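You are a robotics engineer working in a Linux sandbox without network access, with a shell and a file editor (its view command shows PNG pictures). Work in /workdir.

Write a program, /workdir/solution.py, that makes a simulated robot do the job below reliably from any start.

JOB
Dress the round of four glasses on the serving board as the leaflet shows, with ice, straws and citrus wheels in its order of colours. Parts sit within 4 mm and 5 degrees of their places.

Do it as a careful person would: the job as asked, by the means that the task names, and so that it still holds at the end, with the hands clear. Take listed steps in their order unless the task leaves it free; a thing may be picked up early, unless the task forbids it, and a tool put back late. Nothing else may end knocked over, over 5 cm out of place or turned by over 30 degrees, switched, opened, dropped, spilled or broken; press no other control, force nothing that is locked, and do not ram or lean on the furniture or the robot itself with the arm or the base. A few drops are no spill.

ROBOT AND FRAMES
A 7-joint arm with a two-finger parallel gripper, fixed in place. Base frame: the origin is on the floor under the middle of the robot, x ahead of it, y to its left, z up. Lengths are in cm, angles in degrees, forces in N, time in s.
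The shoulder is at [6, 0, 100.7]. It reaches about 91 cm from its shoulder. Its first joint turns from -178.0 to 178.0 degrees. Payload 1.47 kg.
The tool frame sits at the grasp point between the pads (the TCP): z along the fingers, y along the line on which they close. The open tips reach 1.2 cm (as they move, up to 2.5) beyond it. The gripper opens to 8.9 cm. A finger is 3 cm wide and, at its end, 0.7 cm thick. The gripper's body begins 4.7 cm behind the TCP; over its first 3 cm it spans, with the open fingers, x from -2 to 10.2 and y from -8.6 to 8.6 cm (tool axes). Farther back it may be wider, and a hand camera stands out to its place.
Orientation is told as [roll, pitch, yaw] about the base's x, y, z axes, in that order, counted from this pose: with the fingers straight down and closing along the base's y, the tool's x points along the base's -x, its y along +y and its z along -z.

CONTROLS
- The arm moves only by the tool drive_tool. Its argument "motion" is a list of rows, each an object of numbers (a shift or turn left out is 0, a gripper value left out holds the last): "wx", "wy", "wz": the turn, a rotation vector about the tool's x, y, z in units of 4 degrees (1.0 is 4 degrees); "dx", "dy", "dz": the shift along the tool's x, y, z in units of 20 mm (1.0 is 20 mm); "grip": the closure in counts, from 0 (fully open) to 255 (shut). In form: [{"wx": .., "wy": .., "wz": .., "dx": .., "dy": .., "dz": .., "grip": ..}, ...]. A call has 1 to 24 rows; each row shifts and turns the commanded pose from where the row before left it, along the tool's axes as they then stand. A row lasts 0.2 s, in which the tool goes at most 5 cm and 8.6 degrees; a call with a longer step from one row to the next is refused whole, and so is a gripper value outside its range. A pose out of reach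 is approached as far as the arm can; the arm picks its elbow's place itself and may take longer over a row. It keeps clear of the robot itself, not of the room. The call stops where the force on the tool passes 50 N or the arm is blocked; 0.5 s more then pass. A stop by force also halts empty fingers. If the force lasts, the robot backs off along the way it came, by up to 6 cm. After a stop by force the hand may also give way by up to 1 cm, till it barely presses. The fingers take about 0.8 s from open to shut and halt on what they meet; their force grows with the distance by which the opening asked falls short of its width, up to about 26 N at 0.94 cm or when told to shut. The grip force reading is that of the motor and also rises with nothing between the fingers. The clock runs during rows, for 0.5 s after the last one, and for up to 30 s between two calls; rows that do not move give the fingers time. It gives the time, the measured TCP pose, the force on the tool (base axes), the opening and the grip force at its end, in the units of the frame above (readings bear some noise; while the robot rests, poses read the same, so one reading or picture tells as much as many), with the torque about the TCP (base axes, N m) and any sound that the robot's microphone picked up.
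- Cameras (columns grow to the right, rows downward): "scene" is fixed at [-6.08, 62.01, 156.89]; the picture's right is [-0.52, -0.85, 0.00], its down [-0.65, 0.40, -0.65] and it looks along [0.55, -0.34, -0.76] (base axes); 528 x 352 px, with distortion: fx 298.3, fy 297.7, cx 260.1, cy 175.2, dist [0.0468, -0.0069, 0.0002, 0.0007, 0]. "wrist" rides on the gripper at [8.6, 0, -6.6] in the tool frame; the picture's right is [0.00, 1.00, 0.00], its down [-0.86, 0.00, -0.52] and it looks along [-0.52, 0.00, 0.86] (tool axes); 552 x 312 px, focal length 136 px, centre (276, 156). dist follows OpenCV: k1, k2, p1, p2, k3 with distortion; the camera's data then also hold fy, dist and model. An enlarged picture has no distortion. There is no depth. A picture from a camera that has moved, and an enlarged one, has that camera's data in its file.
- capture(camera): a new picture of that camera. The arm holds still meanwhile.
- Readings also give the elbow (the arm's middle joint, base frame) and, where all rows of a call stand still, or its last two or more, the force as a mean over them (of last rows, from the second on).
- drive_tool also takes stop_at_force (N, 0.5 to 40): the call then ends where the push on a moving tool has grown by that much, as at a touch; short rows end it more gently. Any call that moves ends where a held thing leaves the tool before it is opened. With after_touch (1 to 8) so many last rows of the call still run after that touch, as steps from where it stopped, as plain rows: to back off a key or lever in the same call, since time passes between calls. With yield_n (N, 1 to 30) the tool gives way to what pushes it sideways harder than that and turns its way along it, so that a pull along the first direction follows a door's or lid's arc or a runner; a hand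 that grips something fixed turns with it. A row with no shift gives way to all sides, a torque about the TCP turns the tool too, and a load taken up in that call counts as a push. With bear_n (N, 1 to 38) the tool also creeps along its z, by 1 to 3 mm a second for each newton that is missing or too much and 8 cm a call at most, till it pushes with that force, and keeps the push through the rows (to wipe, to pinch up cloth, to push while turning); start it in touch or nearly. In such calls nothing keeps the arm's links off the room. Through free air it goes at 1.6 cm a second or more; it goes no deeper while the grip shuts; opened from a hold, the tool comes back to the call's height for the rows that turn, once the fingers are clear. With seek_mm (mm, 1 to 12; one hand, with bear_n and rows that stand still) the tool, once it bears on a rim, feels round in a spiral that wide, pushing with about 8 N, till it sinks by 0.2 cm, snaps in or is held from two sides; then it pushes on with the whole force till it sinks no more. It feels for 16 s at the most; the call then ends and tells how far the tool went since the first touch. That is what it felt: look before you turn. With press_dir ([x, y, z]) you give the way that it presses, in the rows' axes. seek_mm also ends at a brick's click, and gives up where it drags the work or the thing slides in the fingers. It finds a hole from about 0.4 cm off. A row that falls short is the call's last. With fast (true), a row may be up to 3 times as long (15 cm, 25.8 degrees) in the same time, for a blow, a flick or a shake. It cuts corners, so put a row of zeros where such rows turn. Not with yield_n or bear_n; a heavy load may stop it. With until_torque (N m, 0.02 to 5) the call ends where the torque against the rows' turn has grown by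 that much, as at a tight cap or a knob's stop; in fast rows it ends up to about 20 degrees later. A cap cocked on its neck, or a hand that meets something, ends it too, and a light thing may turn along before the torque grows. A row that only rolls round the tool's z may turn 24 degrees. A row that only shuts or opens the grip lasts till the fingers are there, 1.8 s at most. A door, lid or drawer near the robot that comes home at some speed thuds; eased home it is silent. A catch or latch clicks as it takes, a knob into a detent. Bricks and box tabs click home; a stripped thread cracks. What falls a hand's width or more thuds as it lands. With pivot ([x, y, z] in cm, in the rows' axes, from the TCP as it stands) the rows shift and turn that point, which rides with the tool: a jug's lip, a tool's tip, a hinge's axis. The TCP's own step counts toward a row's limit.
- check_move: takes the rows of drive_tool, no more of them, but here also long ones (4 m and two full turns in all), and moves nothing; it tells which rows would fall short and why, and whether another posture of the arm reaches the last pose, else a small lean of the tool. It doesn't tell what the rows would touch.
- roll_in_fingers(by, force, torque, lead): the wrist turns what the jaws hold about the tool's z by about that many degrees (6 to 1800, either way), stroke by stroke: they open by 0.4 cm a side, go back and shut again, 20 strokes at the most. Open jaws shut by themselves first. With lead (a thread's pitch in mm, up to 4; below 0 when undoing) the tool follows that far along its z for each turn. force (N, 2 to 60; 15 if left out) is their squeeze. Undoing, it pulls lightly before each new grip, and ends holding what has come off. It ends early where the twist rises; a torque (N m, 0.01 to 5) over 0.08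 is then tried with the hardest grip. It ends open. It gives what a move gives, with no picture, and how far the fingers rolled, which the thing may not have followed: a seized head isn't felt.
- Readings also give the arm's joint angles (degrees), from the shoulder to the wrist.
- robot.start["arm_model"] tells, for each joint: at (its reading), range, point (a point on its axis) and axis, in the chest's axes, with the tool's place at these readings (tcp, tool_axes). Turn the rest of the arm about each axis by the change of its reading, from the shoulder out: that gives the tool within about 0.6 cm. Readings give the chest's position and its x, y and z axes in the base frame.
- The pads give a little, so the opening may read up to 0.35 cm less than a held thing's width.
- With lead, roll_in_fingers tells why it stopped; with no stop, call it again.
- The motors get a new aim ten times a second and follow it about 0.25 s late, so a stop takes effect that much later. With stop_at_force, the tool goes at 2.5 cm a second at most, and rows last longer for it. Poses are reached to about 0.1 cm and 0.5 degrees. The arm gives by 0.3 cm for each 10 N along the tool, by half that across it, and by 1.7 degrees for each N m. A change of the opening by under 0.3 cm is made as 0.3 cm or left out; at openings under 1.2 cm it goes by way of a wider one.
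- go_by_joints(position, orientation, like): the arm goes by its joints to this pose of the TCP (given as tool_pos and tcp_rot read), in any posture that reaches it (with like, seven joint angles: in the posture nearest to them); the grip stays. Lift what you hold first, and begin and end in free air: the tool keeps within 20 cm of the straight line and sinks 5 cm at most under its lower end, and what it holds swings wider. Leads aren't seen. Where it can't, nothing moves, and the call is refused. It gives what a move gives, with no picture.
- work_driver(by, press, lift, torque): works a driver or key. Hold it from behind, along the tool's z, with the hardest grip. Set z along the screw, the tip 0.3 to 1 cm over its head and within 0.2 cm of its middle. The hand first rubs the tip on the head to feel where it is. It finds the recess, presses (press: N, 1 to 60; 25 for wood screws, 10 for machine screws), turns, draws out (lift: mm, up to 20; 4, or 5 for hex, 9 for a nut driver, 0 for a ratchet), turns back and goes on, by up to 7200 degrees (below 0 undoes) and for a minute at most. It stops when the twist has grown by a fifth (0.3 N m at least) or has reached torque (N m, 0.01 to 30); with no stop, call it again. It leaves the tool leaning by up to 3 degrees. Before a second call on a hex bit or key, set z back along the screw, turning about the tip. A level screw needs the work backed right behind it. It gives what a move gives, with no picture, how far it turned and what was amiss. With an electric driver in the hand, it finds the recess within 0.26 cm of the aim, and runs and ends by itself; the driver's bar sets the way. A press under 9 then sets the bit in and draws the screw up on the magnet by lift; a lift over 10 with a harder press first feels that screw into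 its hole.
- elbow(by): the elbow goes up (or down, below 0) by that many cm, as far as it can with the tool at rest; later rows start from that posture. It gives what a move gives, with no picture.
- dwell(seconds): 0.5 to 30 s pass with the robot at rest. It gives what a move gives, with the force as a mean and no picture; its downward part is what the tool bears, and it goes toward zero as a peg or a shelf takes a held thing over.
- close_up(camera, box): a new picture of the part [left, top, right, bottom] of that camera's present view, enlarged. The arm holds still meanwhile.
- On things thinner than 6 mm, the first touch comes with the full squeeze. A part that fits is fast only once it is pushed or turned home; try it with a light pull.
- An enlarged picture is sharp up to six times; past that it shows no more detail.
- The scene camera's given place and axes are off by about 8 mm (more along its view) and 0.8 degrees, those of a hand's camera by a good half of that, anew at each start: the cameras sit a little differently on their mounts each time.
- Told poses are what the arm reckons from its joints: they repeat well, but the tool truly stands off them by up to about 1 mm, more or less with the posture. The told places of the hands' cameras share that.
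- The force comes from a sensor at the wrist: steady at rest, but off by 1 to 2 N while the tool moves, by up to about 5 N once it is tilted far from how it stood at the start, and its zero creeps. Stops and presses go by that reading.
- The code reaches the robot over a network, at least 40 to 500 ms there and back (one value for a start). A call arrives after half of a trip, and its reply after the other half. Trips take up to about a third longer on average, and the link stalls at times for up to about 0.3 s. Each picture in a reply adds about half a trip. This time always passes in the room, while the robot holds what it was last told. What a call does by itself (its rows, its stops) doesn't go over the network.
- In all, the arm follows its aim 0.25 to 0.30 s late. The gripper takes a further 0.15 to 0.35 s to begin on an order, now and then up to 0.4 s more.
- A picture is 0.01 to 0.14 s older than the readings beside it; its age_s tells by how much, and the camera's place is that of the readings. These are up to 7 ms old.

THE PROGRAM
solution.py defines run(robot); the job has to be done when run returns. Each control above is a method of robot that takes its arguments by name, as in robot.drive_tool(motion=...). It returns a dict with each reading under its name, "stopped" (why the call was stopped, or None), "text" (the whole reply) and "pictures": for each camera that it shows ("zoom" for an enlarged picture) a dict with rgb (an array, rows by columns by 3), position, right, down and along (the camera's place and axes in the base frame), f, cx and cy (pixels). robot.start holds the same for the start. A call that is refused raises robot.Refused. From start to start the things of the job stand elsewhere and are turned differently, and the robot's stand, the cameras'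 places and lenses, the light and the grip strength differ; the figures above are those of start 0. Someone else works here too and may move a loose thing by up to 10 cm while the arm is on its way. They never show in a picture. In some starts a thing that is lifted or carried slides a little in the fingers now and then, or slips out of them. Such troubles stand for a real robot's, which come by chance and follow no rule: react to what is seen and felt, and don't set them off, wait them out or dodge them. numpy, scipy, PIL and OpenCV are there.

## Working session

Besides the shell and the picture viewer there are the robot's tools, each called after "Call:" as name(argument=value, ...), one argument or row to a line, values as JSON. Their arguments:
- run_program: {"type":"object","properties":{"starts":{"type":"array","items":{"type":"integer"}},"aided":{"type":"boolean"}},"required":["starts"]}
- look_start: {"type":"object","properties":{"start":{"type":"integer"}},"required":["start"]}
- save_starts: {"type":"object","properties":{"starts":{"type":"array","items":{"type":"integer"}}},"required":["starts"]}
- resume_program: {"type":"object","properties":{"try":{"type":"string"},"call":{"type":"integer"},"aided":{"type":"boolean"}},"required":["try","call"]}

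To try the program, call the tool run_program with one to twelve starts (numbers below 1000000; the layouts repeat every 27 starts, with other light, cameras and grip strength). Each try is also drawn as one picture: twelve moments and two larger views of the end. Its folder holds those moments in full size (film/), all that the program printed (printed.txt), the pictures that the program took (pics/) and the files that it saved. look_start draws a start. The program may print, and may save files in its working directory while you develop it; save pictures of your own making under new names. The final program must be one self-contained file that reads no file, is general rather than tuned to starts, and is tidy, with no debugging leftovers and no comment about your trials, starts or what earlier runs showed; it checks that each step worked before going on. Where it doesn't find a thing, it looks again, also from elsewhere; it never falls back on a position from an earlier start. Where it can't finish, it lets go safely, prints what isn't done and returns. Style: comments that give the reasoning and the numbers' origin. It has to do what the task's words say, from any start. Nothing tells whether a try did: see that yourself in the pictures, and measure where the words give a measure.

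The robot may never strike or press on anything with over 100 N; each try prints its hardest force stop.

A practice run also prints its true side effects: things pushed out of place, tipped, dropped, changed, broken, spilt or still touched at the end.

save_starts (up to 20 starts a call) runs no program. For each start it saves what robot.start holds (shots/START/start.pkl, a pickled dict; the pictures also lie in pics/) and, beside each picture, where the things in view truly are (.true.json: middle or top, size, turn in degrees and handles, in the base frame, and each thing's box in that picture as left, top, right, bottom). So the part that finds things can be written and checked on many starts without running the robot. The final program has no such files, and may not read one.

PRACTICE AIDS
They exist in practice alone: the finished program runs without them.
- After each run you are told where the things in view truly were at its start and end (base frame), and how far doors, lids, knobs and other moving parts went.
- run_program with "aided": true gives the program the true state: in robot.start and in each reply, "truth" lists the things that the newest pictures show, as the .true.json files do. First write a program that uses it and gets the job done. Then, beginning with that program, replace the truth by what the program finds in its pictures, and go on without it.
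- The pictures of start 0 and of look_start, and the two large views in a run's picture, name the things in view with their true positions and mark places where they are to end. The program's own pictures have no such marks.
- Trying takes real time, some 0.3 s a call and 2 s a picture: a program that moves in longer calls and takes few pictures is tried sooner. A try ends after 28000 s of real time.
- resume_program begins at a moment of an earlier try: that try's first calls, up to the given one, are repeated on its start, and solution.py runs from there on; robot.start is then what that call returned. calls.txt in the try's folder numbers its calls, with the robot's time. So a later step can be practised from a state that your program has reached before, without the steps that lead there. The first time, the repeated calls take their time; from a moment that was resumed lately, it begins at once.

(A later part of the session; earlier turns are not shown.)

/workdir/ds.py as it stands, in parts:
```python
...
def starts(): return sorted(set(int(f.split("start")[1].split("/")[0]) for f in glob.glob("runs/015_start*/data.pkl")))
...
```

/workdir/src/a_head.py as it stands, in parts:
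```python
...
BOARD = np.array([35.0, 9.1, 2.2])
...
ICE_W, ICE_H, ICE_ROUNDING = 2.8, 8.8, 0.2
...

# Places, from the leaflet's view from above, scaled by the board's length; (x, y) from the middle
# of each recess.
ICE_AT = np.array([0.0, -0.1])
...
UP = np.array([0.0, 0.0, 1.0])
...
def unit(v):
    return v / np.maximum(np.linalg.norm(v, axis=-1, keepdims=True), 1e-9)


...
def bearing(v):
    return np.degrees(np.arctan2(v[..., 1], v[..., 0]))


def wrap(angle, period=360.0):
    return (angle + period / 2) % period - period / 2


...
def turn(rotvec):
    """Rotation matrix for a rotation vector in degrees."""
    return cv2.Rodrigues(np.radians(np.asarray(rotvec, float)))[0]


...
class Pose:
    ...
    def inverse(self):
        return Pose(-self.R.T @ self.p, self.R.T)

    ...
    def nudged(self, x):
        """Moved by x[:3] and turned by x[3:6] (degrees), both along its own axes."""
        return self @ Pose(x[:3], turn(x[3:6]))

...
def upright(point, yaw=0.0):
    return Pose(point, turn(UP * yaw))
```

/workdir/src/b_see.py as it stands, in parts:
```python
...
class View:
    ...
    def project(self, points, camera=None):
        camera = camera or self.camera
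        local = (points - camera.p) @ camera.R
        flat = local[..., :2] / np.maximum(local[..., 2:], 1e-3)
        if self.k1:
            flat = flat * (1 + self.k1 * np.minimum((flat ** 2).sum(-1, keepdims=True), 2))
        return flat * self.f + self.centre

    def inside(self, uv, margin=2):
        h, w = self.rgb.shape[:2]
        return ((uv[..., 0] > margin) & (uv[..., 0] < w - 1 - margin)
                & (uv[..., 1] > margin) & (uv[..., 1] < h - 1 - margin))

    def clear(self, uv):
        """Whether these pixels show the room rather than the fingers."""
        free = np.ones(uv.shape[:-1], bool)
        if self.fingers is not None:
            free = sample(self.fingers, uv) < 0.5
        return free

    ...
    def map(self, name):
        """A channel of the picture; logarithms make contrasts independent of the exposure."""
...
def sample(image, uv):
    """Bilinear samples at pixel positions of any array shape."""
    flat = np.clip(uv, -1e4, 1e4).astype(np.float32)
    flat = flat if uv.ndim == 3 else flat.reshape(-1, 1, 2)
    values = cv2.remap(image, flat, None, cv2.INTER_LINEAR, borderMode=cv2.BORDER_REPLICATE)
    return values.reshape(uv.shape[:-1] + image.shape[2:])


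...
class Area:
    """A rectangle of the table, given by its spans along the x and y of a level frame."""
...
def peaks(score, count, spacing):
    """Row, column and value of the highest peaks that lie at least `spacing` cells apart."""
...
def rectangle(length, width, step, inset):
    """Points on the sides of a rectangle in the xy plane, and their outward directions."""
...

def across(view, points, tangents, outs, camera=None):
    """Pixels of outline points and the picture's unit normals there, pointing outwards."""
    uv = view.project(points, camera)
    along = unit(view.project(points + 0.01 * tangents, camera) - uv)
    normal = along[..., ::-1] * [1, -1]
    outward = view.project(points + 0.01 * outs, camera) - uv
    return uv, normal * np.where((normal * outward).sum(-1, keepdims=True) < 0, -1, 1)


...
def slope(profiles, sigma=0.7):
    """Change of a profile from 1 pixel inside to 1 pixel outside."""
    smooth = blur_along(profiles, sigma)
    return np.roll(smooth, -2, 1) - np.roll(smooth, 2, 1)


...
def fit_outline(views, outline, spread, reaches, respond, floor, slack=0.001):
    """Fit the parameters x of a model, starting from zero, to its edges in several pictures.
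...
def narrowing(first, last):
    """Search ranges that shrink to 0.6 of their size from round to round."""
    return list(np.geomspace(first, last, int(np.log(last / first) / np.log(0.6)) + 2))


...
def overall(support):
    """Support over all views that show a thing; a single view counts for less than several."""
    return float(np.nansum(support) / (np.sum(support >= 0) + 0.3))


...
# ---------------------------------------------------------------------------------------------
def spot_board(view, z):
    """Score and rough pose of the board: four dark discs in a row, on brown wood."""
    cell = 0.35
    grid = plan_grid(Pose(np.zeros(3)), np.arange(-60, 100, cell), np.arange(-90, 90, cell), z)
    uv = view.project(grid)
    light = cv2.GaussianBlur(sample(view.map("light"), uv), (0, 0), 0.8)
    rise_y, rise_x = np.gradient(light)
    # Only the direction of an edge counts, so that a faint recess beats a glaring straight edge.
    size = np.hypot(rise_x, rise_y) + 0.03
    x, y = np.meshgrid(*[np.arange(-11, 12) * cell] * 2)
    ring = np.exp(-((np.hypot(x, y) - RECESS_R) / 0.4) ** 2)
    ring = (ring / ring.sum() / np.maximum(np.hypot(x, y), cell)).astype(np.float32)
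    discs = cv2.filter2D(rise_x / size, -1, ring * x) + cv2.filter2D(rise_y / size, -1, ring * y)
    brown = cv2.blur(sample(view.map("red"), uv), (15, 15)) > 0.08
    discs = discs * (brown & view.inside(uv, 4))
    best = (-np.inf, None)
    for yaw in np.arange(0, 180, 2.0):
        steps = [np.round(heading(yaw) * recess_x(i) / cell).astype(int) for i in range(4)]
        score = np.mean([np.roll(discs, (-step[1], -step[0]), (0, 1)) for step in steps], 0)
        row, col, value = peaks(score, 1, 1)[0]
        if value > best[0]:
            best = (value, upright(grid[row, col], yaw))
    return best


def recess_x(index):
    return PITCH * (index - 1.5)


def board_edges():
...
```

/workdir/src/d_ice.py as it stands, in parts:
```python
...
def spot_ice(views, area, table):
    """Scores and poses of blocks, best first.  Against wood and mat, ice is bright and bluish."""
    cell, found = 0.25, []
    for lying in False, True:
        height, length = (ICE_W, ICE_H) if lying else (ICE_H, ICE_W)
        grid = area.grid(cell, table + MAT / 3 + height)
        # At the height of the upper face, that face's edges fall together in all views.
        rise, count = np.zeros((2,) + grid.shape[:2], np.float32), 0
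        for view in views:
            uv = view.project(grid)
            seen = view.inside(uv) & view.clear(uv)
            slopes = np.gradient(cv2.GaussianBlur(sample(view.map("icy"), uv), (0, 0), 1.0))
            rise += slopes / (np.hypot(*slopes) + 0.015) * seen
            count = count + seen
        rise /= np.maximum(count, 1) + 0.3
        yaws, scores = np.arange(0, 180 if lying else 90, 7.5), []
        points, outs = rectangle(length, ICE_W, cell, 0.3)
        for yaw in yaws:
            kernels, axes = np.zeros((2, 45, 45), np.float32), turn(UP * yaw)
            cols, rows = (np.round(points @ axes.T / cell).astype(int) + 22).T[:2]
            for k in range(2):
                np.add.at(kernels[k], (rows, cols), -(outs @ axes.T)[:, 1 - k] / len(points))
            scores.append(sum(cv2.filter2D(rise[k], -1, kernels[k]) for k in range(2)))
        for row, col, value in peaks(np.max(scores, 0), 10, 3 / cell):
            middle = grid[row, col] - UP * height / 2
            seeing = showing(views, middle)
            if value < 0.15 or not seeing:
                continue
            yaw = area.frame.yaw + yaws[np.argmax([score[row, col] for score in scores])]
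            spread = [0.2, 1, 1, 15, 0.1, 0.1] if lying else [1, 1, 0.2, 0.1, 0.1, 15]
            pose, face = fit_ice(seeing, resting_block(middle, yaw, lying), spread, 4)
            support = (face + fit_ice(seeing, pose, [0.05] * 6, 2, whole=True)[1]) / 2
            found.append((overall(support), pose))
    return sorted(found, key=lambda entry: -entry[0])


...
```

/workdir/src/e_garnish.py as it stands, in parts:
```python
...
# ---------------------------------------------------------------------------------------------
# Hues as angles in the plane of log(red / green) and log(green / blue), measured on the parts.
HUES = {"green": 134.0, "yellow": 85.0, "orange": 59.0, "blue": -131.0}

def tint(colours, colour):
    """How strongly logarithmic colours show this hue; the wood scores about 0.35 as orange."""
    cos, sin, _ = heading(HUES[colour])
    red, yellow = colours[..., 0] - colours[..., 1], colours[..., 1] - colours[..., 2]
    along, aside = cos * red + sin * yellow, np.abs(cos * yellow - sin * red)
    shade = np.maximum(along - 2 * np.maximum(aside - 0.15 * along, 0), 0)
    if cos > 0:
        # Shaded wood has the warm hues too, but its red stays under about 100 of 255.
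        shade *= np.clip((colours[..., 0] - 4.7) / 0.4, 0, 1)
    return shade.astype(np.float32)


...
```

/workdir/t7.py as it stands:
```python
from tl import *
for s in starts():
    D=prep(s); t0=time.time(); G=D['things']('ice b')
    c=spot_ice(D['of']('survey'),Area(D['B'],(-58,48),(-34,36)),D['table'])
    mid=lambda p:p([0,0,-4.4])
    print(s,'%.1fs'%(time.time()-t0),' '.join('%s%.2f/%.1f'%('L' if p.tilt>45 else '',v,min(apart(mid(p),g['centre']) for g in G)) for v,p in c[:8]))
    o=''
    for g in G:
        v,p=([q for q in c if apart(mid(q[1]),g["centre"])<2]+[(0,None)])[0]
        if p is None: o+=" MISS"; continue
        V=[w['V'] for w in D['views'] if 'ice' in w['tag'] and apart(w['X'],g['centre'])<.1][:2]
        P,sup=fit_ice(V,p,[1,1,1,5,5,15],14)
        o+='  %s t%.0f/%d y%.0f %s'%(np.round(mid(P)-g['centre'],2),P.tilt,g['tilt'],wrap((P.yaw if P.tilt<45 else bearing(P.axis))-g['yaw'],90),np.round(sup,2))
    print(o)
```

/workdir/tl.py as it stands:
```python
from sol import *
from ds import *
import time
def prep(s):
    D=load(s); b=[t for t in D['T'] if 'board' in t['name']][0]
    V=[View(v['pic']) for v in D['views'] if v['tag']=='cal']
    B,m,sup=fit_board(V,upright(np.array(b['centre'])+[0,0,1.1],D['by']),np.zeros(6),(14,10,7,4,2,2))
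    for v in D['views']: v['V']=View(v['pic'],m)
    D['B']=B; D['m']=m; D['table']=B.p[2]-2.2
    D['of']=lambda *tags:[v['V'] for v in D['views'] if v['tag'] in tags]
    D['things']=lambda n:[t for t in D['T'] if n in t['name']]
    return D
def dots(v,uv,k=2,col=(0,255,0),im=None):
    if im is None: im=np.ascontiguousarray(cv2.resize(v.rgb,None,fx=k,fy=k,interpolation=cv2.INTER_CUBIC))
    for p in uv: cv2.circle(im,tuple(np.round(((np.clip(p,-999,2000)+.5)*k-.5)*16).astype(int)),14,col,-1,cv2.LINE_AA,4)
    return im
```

View /workdir/v/a.png

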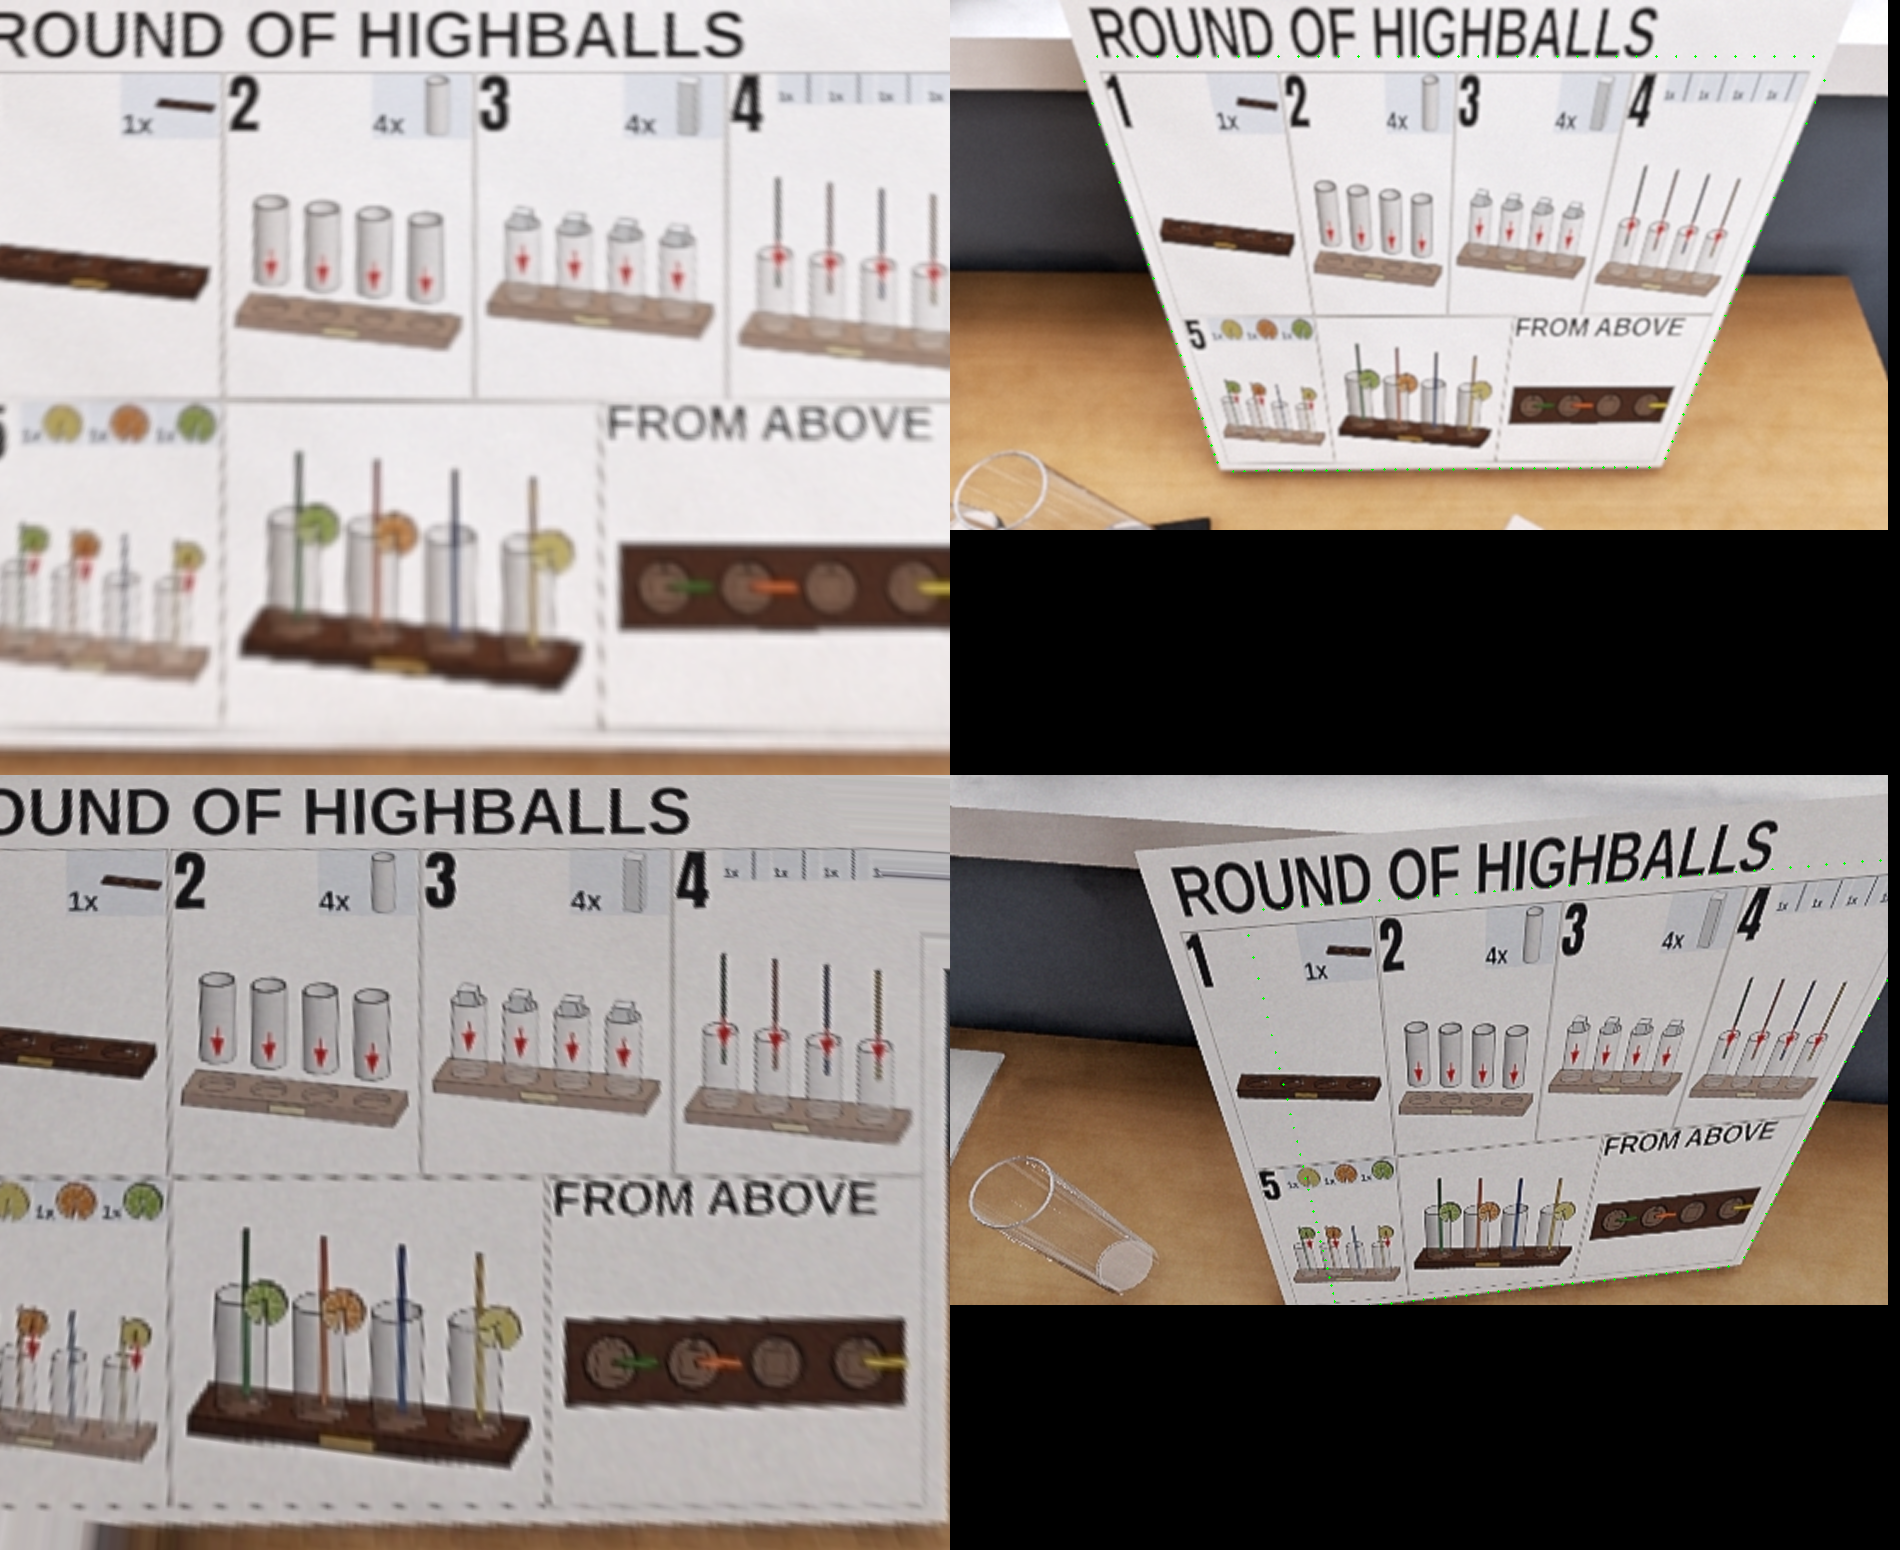

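```bash
cd /workdir && python3 - <<'E'
s=open('src/b_see.py').read()
# shared plan-view edge matching
s=s.replace('''def across(view''','''def edge_field(views, grid, channel):
    """Mean direction in which a channel rises, for edges that lie at the grid's height.

    Only the direction counts, so that a faint outline of the right shape beats a glaring edge.
    """
    rise, count = np.zeros((2,) + grid.shape[:2], np.float32), 0
    for view in views:
        uv = view.project(grid)
        seen = view.inside(uv) & view.clear(uv)
        slopes = np.gradient(cv2.GaussianBlur(sample(view.map(channel), uv), (0, 0), 1.0))
        rise += slopes[::-1] / (np.hypot(*slopes) + 0.015) * seen
        count = count + seen
    return rise / (np.maximum(count, 1) + 0.3).astype(np.float32)


def match_outline(field, cell, points, rises, yaws):
    """For each cell, how well the field rises as given at the outline's points; and at what yaw."""
    half = int(np.linalg.norm(points, axis=1).max() / cell) + 2
    scores = []
    for yaw in yaws:
        axes = turn(UP * yaw)
        cols, rows = (np.round(points @ axes.T / cell).astype(int) + half).T[:2]
        scores.append(0)
        for k in range(2):
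            kernel = np.zeros((2 * half + 1,) * 2, np.float32)
            np.add.at(kernel, (rows, cols), (rises @ axes.T)[:, k] / len(points))
            scores[-1] += cv2.filter2D(field[k], -1, kernel, borderType=cv2.BORDER_CONSTANT)
    return np.max(scores, 0), yaws[np.argmax(scores, 0)]


def across(view''')
a=s.index('def spot_board'); b=s.index('def recess_x')
s=s[:a]+'''def spot_board(views, area, z):
    """Score and rough pose of the board's top: four dark discs in a row."""
    cell = 0.35
    grid = area.grid(cell, z)
    points, outs, is_side = board_edges()
    score, yaw = match_outline(edge_field(views, grid, "light"), cell, points[~is_side],
                               outs[~is_side], np.arange(0, 180, 3.0))
    row, col, value = peaks(score, 1, 1)[0]
    return value, upright(grid[row, col], area.frame.yaw + yaw[row, col])


'''+s[b:]
s+='''

def plate_contrast(views, board):
    """How much yellower than the rest of that side the middle of the board's -y side is."""
    x, z = np.meshgrid(np.arange(-8, 8.1, 0.25), np.arange(-1.7, -0.3, 0.2))
    points = board(np.stack([x, np.full_like(x, -BOARD[1] / 2 - 0.05), z], -1))
    contrasts = [0.0]
    for view in views:
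        uv = view.project(points)
        if unit(view.camera.p - board([0, -BOARD[1] / 2, 0])) @ board.R[:, 1] < -0.05 \\
                and view.inside(uv).all():
            rgb = sample(view.rgb, uv)
            yellow = (rgb[..., 1] - rgb[..., 2]).mean(0) / view.rgb.mean()
            parts = [np.median(yellow[np.abs(x[0] - at) < 1.1]) for at in (-1.2, 1.2, -5, 5)]
            contrasts.append(min(parts[:2]) - max(parts[2:]))
    return float(max(contrasts))


# ---------------------------------------------------------------------------------------------
# The leaflet: its pose is that of the middle of its lower edge, with y up the page
# ---------------------------------------------------------------------------------------------
def find_leaflet(views, area, table):
    """Score and pose of the leaflet, whose lower edge is a white line 42 cm long."""
    cell = 0.4
    grid = area.grid(cell, table + LEAFLET_FOOT)
    along = np.arange(-26, 26.1, cell)
    rises = np.where(np.abs(along) < LEAFLET[0] / 2, 1.0, -1.0)[:, None] * [0, 1, 0]
    score, yaw = match_outline(edge_field(views, grid, "icy"), cell, along[:, None] * [1, 0, 0],
                               rises, np.arange(-45, 45, 1.5))
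    row, col, _ = peaks(score, 1, 1)[0]
    foot = upright(grid[row, col], area.frame.yaw + yaw[row, col])
    points, outs = rectangle(LEAFLET[0], LEAFLET[1], 1.0, 1.0)
    points += [0, LEAFLET[1] / 2, 0]

    def page(x):
        return foot.nudged([x[0], x[1], 0, 0, 0, x[2]]).nudged([0, 0, 0, LEAFLET_SLOPE, 0, 0])

    def outline(x, view):
        pose = page(x)
        out = outs @ pose.R.T
        # Higher up, the page stands against the equally white window sill.
        use = (points[:, 1] < 18) & ((view.camera.p - pose.p) @ pose.axis > 3)
        return across(view, pose(points), np.cross(pose.axis, out), out) + (use,)

    def respond(view, uv):
        return -slope(sample(view.map("icy"), uv))

    x, support = fit_outline(views, outline, [3, 2, 3], narrowing(20, 2), respond, 0.04, 1.0)
    return overall(support), page(x)


def read_leaflet(view, page):
    """The straws' and wheels' colours from left to right, from the picture of the finished round.

    That picture shows the first glass's straw at (-7.1, 6.6) on the page and its wheel at
    (-6.1, 9.1); the other glasses follow in steps of (3.13, -0.38).  None if it isn't legible.
    """
    def patch(x, y, width, height):
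        xs, ys = np.meshgrid(np.arange(-width, width, 0.04), np.arange(-height, height, 0.08))
        return sample(view.colours, view.project(page(np.stack([x + xs, y + ys, 0 * xs], -1))))

    paper = np.median(patch(-2, 1.5, 5, 0.3), (0, 1))

    def printed(colours):
        """The name of the hue, if there is one; the paper gives the white balance."""
        colours = (colours - paper).reshape(-1, 3)
        chroma = -np.diff(colours, axis=1)
        strongest_tenth = chroma[np.argsort(-np.linalg.norm(chroma, axis=1))[:len(chroma) // 10]]
        mean = strongest_tenth.mean(0)
        if np.linalg.norm(mean) > 0.15:
            return min(PRINTED_HUES, key=lambda name: abs(wrap(PRINTED_HUES[name] - bearing(mean))))
        return None

    straws = [printed(patch(-7.1 + 3.13 * i, 6.8 - 0.38 * i, 0.6, 0.8)) for i in range(4)]
    wheels = [printed(patch(-5.9 + 3.13 * i, 9.1 - 0.38 * i, 0.35, 0.5)) for i in range(4)]
    legible = set(straws) == set(HUES) and set(wheels) == {"green", "yellow", "orange", None}
    return (straws, wheels) if legible else None
'''
open('src/b_see.py','w').write(s)
s=open('src/d_ice.py').read()
a=s.index("        # At the height of the upper face"); b=s.index("            middle = grid[row, col]")
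s=s[:a]+'''        points, outs = rectangle(length, ICE_W, cell, 0.3)
        score, yaws = match_outline(edge_field(views, grid, "icy"), cell, points, -outs,
                                    np.arange(0, 180 if lying else 90, 7.5))
        for row, col, value in peaks(score, 10, 3 / cell):
'''+s[b:]
s=s.replace("yaws[np.argmax([score[row, col] for score in scores])]","yaws[row, col]")
open('src/d_ice.py','w').write(s)
s=open('src/e_garnish.py').read()
a=s.index("# Hues as"); b=s.index("def tint(")
s=s[:a]+s[b:]
open('src/e_garnish.py','w').write(s)
s=open('src/a_head.py').read()
s=s.replace('''
# Places, from''','''LEAFLET = np.array([42.2, 30.3])
LEAFLET_SLOPE, LEAFLET_FOOT = 60.3, 0.4

# Hues as angles in the plane of log(red / green) and log(green / blue): on the parts, and in print.
HUES = {"green": 134.0, "yellow": 85.0, "orange": 59.0, "blue": -131.0}
PRINTED_HUES = {"green": 125.0, "yellow": 82.0, "orange": 45.0, "blue": -115.0}

# Places, from''')
open('src/a_head.py','w').write(s)
E
sed -i 's/spot_board(View(d\[.pictures.\]\[.scene.\]),76.2)/spot_board([View(d["pictures"]["scene"])],Area(upright(0*UP),(-60,100),(-90,90)),76.2)/' t1.py
cat > t15.py <<'E'
from tl import *
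for s in starts():
    D=prep(s); t0=time.time(); B=D['B']; V=D['of']('cal','survey')
    sc,L=find_leaflet(D['of']('leaf','survey'),Area(B,(-40,40),(5,50)),D['table'])
    print(s,'%.2f %.2f'%(plate_contrast(V,B),plate_contrast(V,B.nudged([0,0,0,0,0,180]))),'%.2f'%sc,np.round(B.inverse()(L.p),1),round(wrap(L.yaw-B.yaw)),read_leaflet(D['of']('leaf')[0],L),'%.1fs'%(time.time()-t0))
E
python3 build.py; python3 t1.py; echo; python3 t15.py; python3 t7.py | grep 's [0-9L]' | cut -c1-80
```

```text
0 0.64 [0.3 1. ] 1 1.5s | 1 0.65 [ 0.6 -1.4] -2 1.4s | 2 0.67 [ 0.3 -0.3] 0 1.5s | 3 0.62 [-1.2 -0.5] -1 1.4s | 4 0.65 [-0.3  1.5] 0 1.5s | 5 0.63 [2.  0.5] 0 1.5s | 6 0.63 [ 0.4 -1.6] -1 1.5s | 7 0.64 [-0.1  0.1] 1 1.6s | 8 0.64 [-1.  -1.7] 0 1.4s | 9 0.64 [-2.3  0.1] -1 1.5s | 10 0.63 [ 2.1 -1.4] 0 1.4s | 11 0.63 [-2.5 -0.5] 0 1.5s | 12 0.58 [-1.7 -1.7] 1 1.4s | 13 0.66 [-0.3 -0.2] 0 1.5s | 14 0.63 [0.6 0.1] 0 1.4s | 15 0.64 [ 0.7 -0.3] -1 1.5s | 16 0.64 [-0.3 -1.8] 1 1.4s | 17 0.63 [ 1.6 -1.6] 0 1.5s | 18 0.66 [-0.1  0.9] 0 1.4s | 19 0.66 [0.6 0.3] 0 1.5s | 
0 0.16 0.00 0.78 [ 4.9 25.1 -1.8] -4 None 0.2s
1 0.00 0.07 0.85 [ 4.1 10.  -1.8] -5 None 0.2s
2 0.18 0.00 0.87 [-2.3 19.4 -1.8] 1 None 0.2s
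6 0.09 0.00 0.80 [ 2.3 22.2 -1.8] 2 None 0.2s
8 0.11 0.00 0.92 [ 4.  14.5 -1.8] 7 None 0.2s
9 0.00 0.15 0.75 [ 5.5 21.  -1.8] -1 (['green', 'orange', 'blue', 'yellow'], ['green', 'orange', None, 'yellow']) 0.2s
11 0.17 0.01 0.71 [-2.6 23.8 -1.8] 5 None 0.2s
12 0.14 0.00 0.91 [ 4.5 12.  -1.8] 11 None 0.2s
13 0.15 0.03 0.83 [-13.6  22.3  -1.8] -1 None 0.2s
16 0.19 0.00 0.80 [10.  21.2 -1.8] -1 None 0.2s
17 0.25 0.00 0.82 [-4.  26.8 -1.8] 3 None 0.2s
19 0.18 0.00 0.87 [-4.6 24.  -1.8] -11 None 0.2s
0 0.7s 0.85/0.2 0.84/0.3 0.81/0.2 0.71/0.2 L0.55/10.5 0.48/8.8 L0.44/10.4 L0.43/
1 0.8s 0.87/0.1 0.87/0.1 0.85/0.2 L0.43/22.5 L0.38/23.2 L0.38/21.3 0.35/36.4 0.3
2 0.7s 0.86/0.0 0.84/0.1 0.78/0.1 0.69/0.1 L0.44/17.5 L0.42/16.1 0.41/8.9 L0.41/
6 0.6s 0.79/0.2 0.77/0.2 0.77/0.1 L0.74/0.1 L0.49/18.6 L0.38/16.1 0.37/17.1 L0.3
8 0.8s 0.86/0.0 L0.82/0.1 0.77/0.2 0.77/0.1 0.45/15.1 0.41/27.4 0.40/31.3 0.38/3
9 0.7s 0.90/0.1 0.85/0.1 0.81/0.1 0.67/0.3 L0.50/11.1 L0.47/14.2 L0.44/6.8 0.36/
11 0.6s 0.80/0.2 0.80/0.1 0.80/0.0 L0.78/0.1 L0.46/8.4 L0.43/8.8 L0.42/20.8 L0.3
12 0.8s 0.87/0.1 0.84/0.2 0.83/0.1 0.68/0.2 0.43/34.8 L0.43/53.7 0.43/35.8 L0.41
13 0.7s 0.84/0.1 0.84/0.2 0.80/0.2 L0.48/12.4 0.46/0.5 L0.46/15.0 L0.46/14.6 L0.
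16 0.7s 0.84/0.1 0.76/0.1 L0.71/0.1 0.70/0.1 0.52/21.3 0.45/21.4 L0.44/30.5 L0.4
17 0.7s 0.85/0.1 L0.83/0.2 0.78/0.1 0.71/0.1 L0.52/9.0 L0.46/11.1 L0.44/14.5 0.4
19 0.7s 0.79/0.2 0.69/0.3 0.66/0.2 0.61/0.3 L0.41/33.5 L0.35/17.3 L0.35/24.7 L0.
```

```bash
cd /workdir; ls; cat build.py; wc src/*.py; cat src/a_head.py
```

```text
build.py
collect.py
ds.py
lib0.py
mont.py
pics
rect.py
runs
shots
sol.py
solution.py
src
start0
t1.py
t10.py
t11.py
t12.py
t13.py
t14.py
t15.py
t2.py
t3.py
t4.py
t5.py
t6.py
t7.py
t8.py
t9.py
tile.py
tl.py
tr.py
v
import glob
src=''.join(open(f).read() for f in sorted(glob.glob('src/*.py')))
open('sol.py','w').write(src)
  138   591  4614 src/a_head.py
  407  2426 18578 src/b_see.py
   60   369  3022 src/c_glass.py
   79   520  3903 src/d_ice.py
  128   869  6466 src/e_garnish.py
  812  4775 36583 total
"""Dress a round of four highball glasses on the serving board, as the leaflet shows.

The steps follow the leaflet: glasses into the recesses, an ice block into each glass, a straw
behind each block, the citrus wheels onto the rims.  Everything is measured with the wrist camera,
whose mounting error is first calibrated on the board.  Each part is measured where it stands, again
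in the fingers, and again where it was put; what is off is put right before the next step.

Lengths are in cm and angles in degrees.  The board's frame has x along the row of recesses, to the
right for someone who faces the brass plate, and y away from the plate.
"""
import itertools

import cv2
import numpy as np
from scipy.spatial.transform import Rotation

# ---------------------------------------------------------------------------------------------
# The things of the job (sizes measured on the parts)
# ---------------------------------------------------------------------------------------------
TABLE_GUESS = 74.0          # usual table height; only the first guess for the calibration
MAT = 0.6                   # thickness of the bar mat, on which glasses and ice may stand
BOARD = np.array([35.0, 9.1, 2.2])
RECESS_R, RECESS_DEPTH, PITCH = 2.9, 1.0, 8.5
GLASS_R, GLASS_H, GLASS_FLOOR = 2.75, 13.5, 1.2
RIM_R = 2.65                # middle line of the 2 mm wall
ICE_W, ICE_H, ICE_ROUNDING = 2.8, 8.8, 0.2
STRAW_R, STRAW_H = 0.35, 19.0
WHEEL_R, WHEEL_T = 2.4, 0.7
WHEEL_HANG = 0.6            # a wheel's middle hangs this far under the edge that carries it
LEAFLET = np.array([42.2, 30.3])
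LEAFLET_SLOPE, LEAFLET_FOOT = 60.3, 0.4

# Hues as angles in the plane of log(red / green) and log(green / blue): on the parts, and in print.
HUES = {"green": 134.0, "yellow": 85.0, "orange": 59.0, "blue": -131.0}
PRINTED_HUES = {"green": 125.0, "yellow": 82.0, "orange": 45.0, "blue": -115.0}

# Places, from the leaflet's view from above, scaled by the board's length; (x, y) from the middle
# of each recess.
ICE_AT = np.array([0.0, -0.1])
STRAW_AT = np.array([0.0, 1.95])
WHEEL_AT = np.array([2.62, 0.0])

UP = np.array([0.0, 0.0, 1.0])


class Trouble(Exception):
    """A step did not work out; the text says what was seen or felt."""


# ---------------------------------------------------------------------------------------------
# Geometry
# ---------------------------------------------------------------------------------------------
def unit(v):
    return v / np.maximum(np.linalg.norm(v, axis=-1, keepdims=True), 1e-9)


def heading(angle):
    """The level unit vector at this angle from the base's x."""
    a = np.radians(angle)
    return np.stack([np.cos(a), np.sin(a), np.zeros_like(a)], -1)


def bearing(v):
    return np.degrees(np.arctan2(v[..., 1], v[..., 0]))


def wrap(angle, period=360.0):
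    return (angle + period / 2) % period - period / 2


def at_height(point, z):
    return np.array([point[0], point[1], z], float)


def apart(a, b):
    """Distance seen from above."""
    return float(np.hypot(a[0] - b[0], a[1] - b[1]))


def turn(rotvec):
    """Rotation matrix for a rotation vector in degrees."""
    return cv2.Rodrigues(np.radians(np.asarray(rotvec, float)))[0]


def turn_of(matrix):
    return Rotation.from_matrix(matrix).as_rotvec(degrees=True)


def angle_between(a, b):
    return float(np.degrees(np.arccos(np.clip(unit(a) @ unit(b), -1, 1))))


def swing(a, b):
    """The shortest rotation that takes direction a to direction b."""
    return turn(unit(np.cross(a, b)) * angle_between(a, b))


class Pose:
    """A place p and axes R (columns); a @ b chains poses, a(points) maps points outwards."""

    def __init__(self, p, R=None):
        self.p = np.array(p, float)
        self.R = np.eye(3) if R is None else R

    def __matmul__(self, other):
        return Pose(self(other.p), self.R @ other.R)

    def __call__(self, points):
        return np.asarray(points, float) @ self.R.T + self.p

    def inverse(self):
        return Pose(-self.R.T @ self.p, self.R.T)

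    def shifted(self, by):
        return Pose(self.p + by, self.R)

    def lifted_to(self, z):
        return Pose(at_height(self.p, z), self.R)

    def nudged(self, x):
        """Moved by x[:3] and turned by x[3:6] (degrees), both along its own axes."""
        return self @ Pose(x[:3], turn(x[3:6]))

    @property
    def axis(self):
        return self.R[:, 2]

    @property
    def yaw(self):
        return float(bearing(self.R[:, 0]))

    @property
    def tilt(self):
        return angle_between(self.axis, UP)


def upright(point, yaw=0.0):
    return Pose(point, turn(UP * yaw))
```

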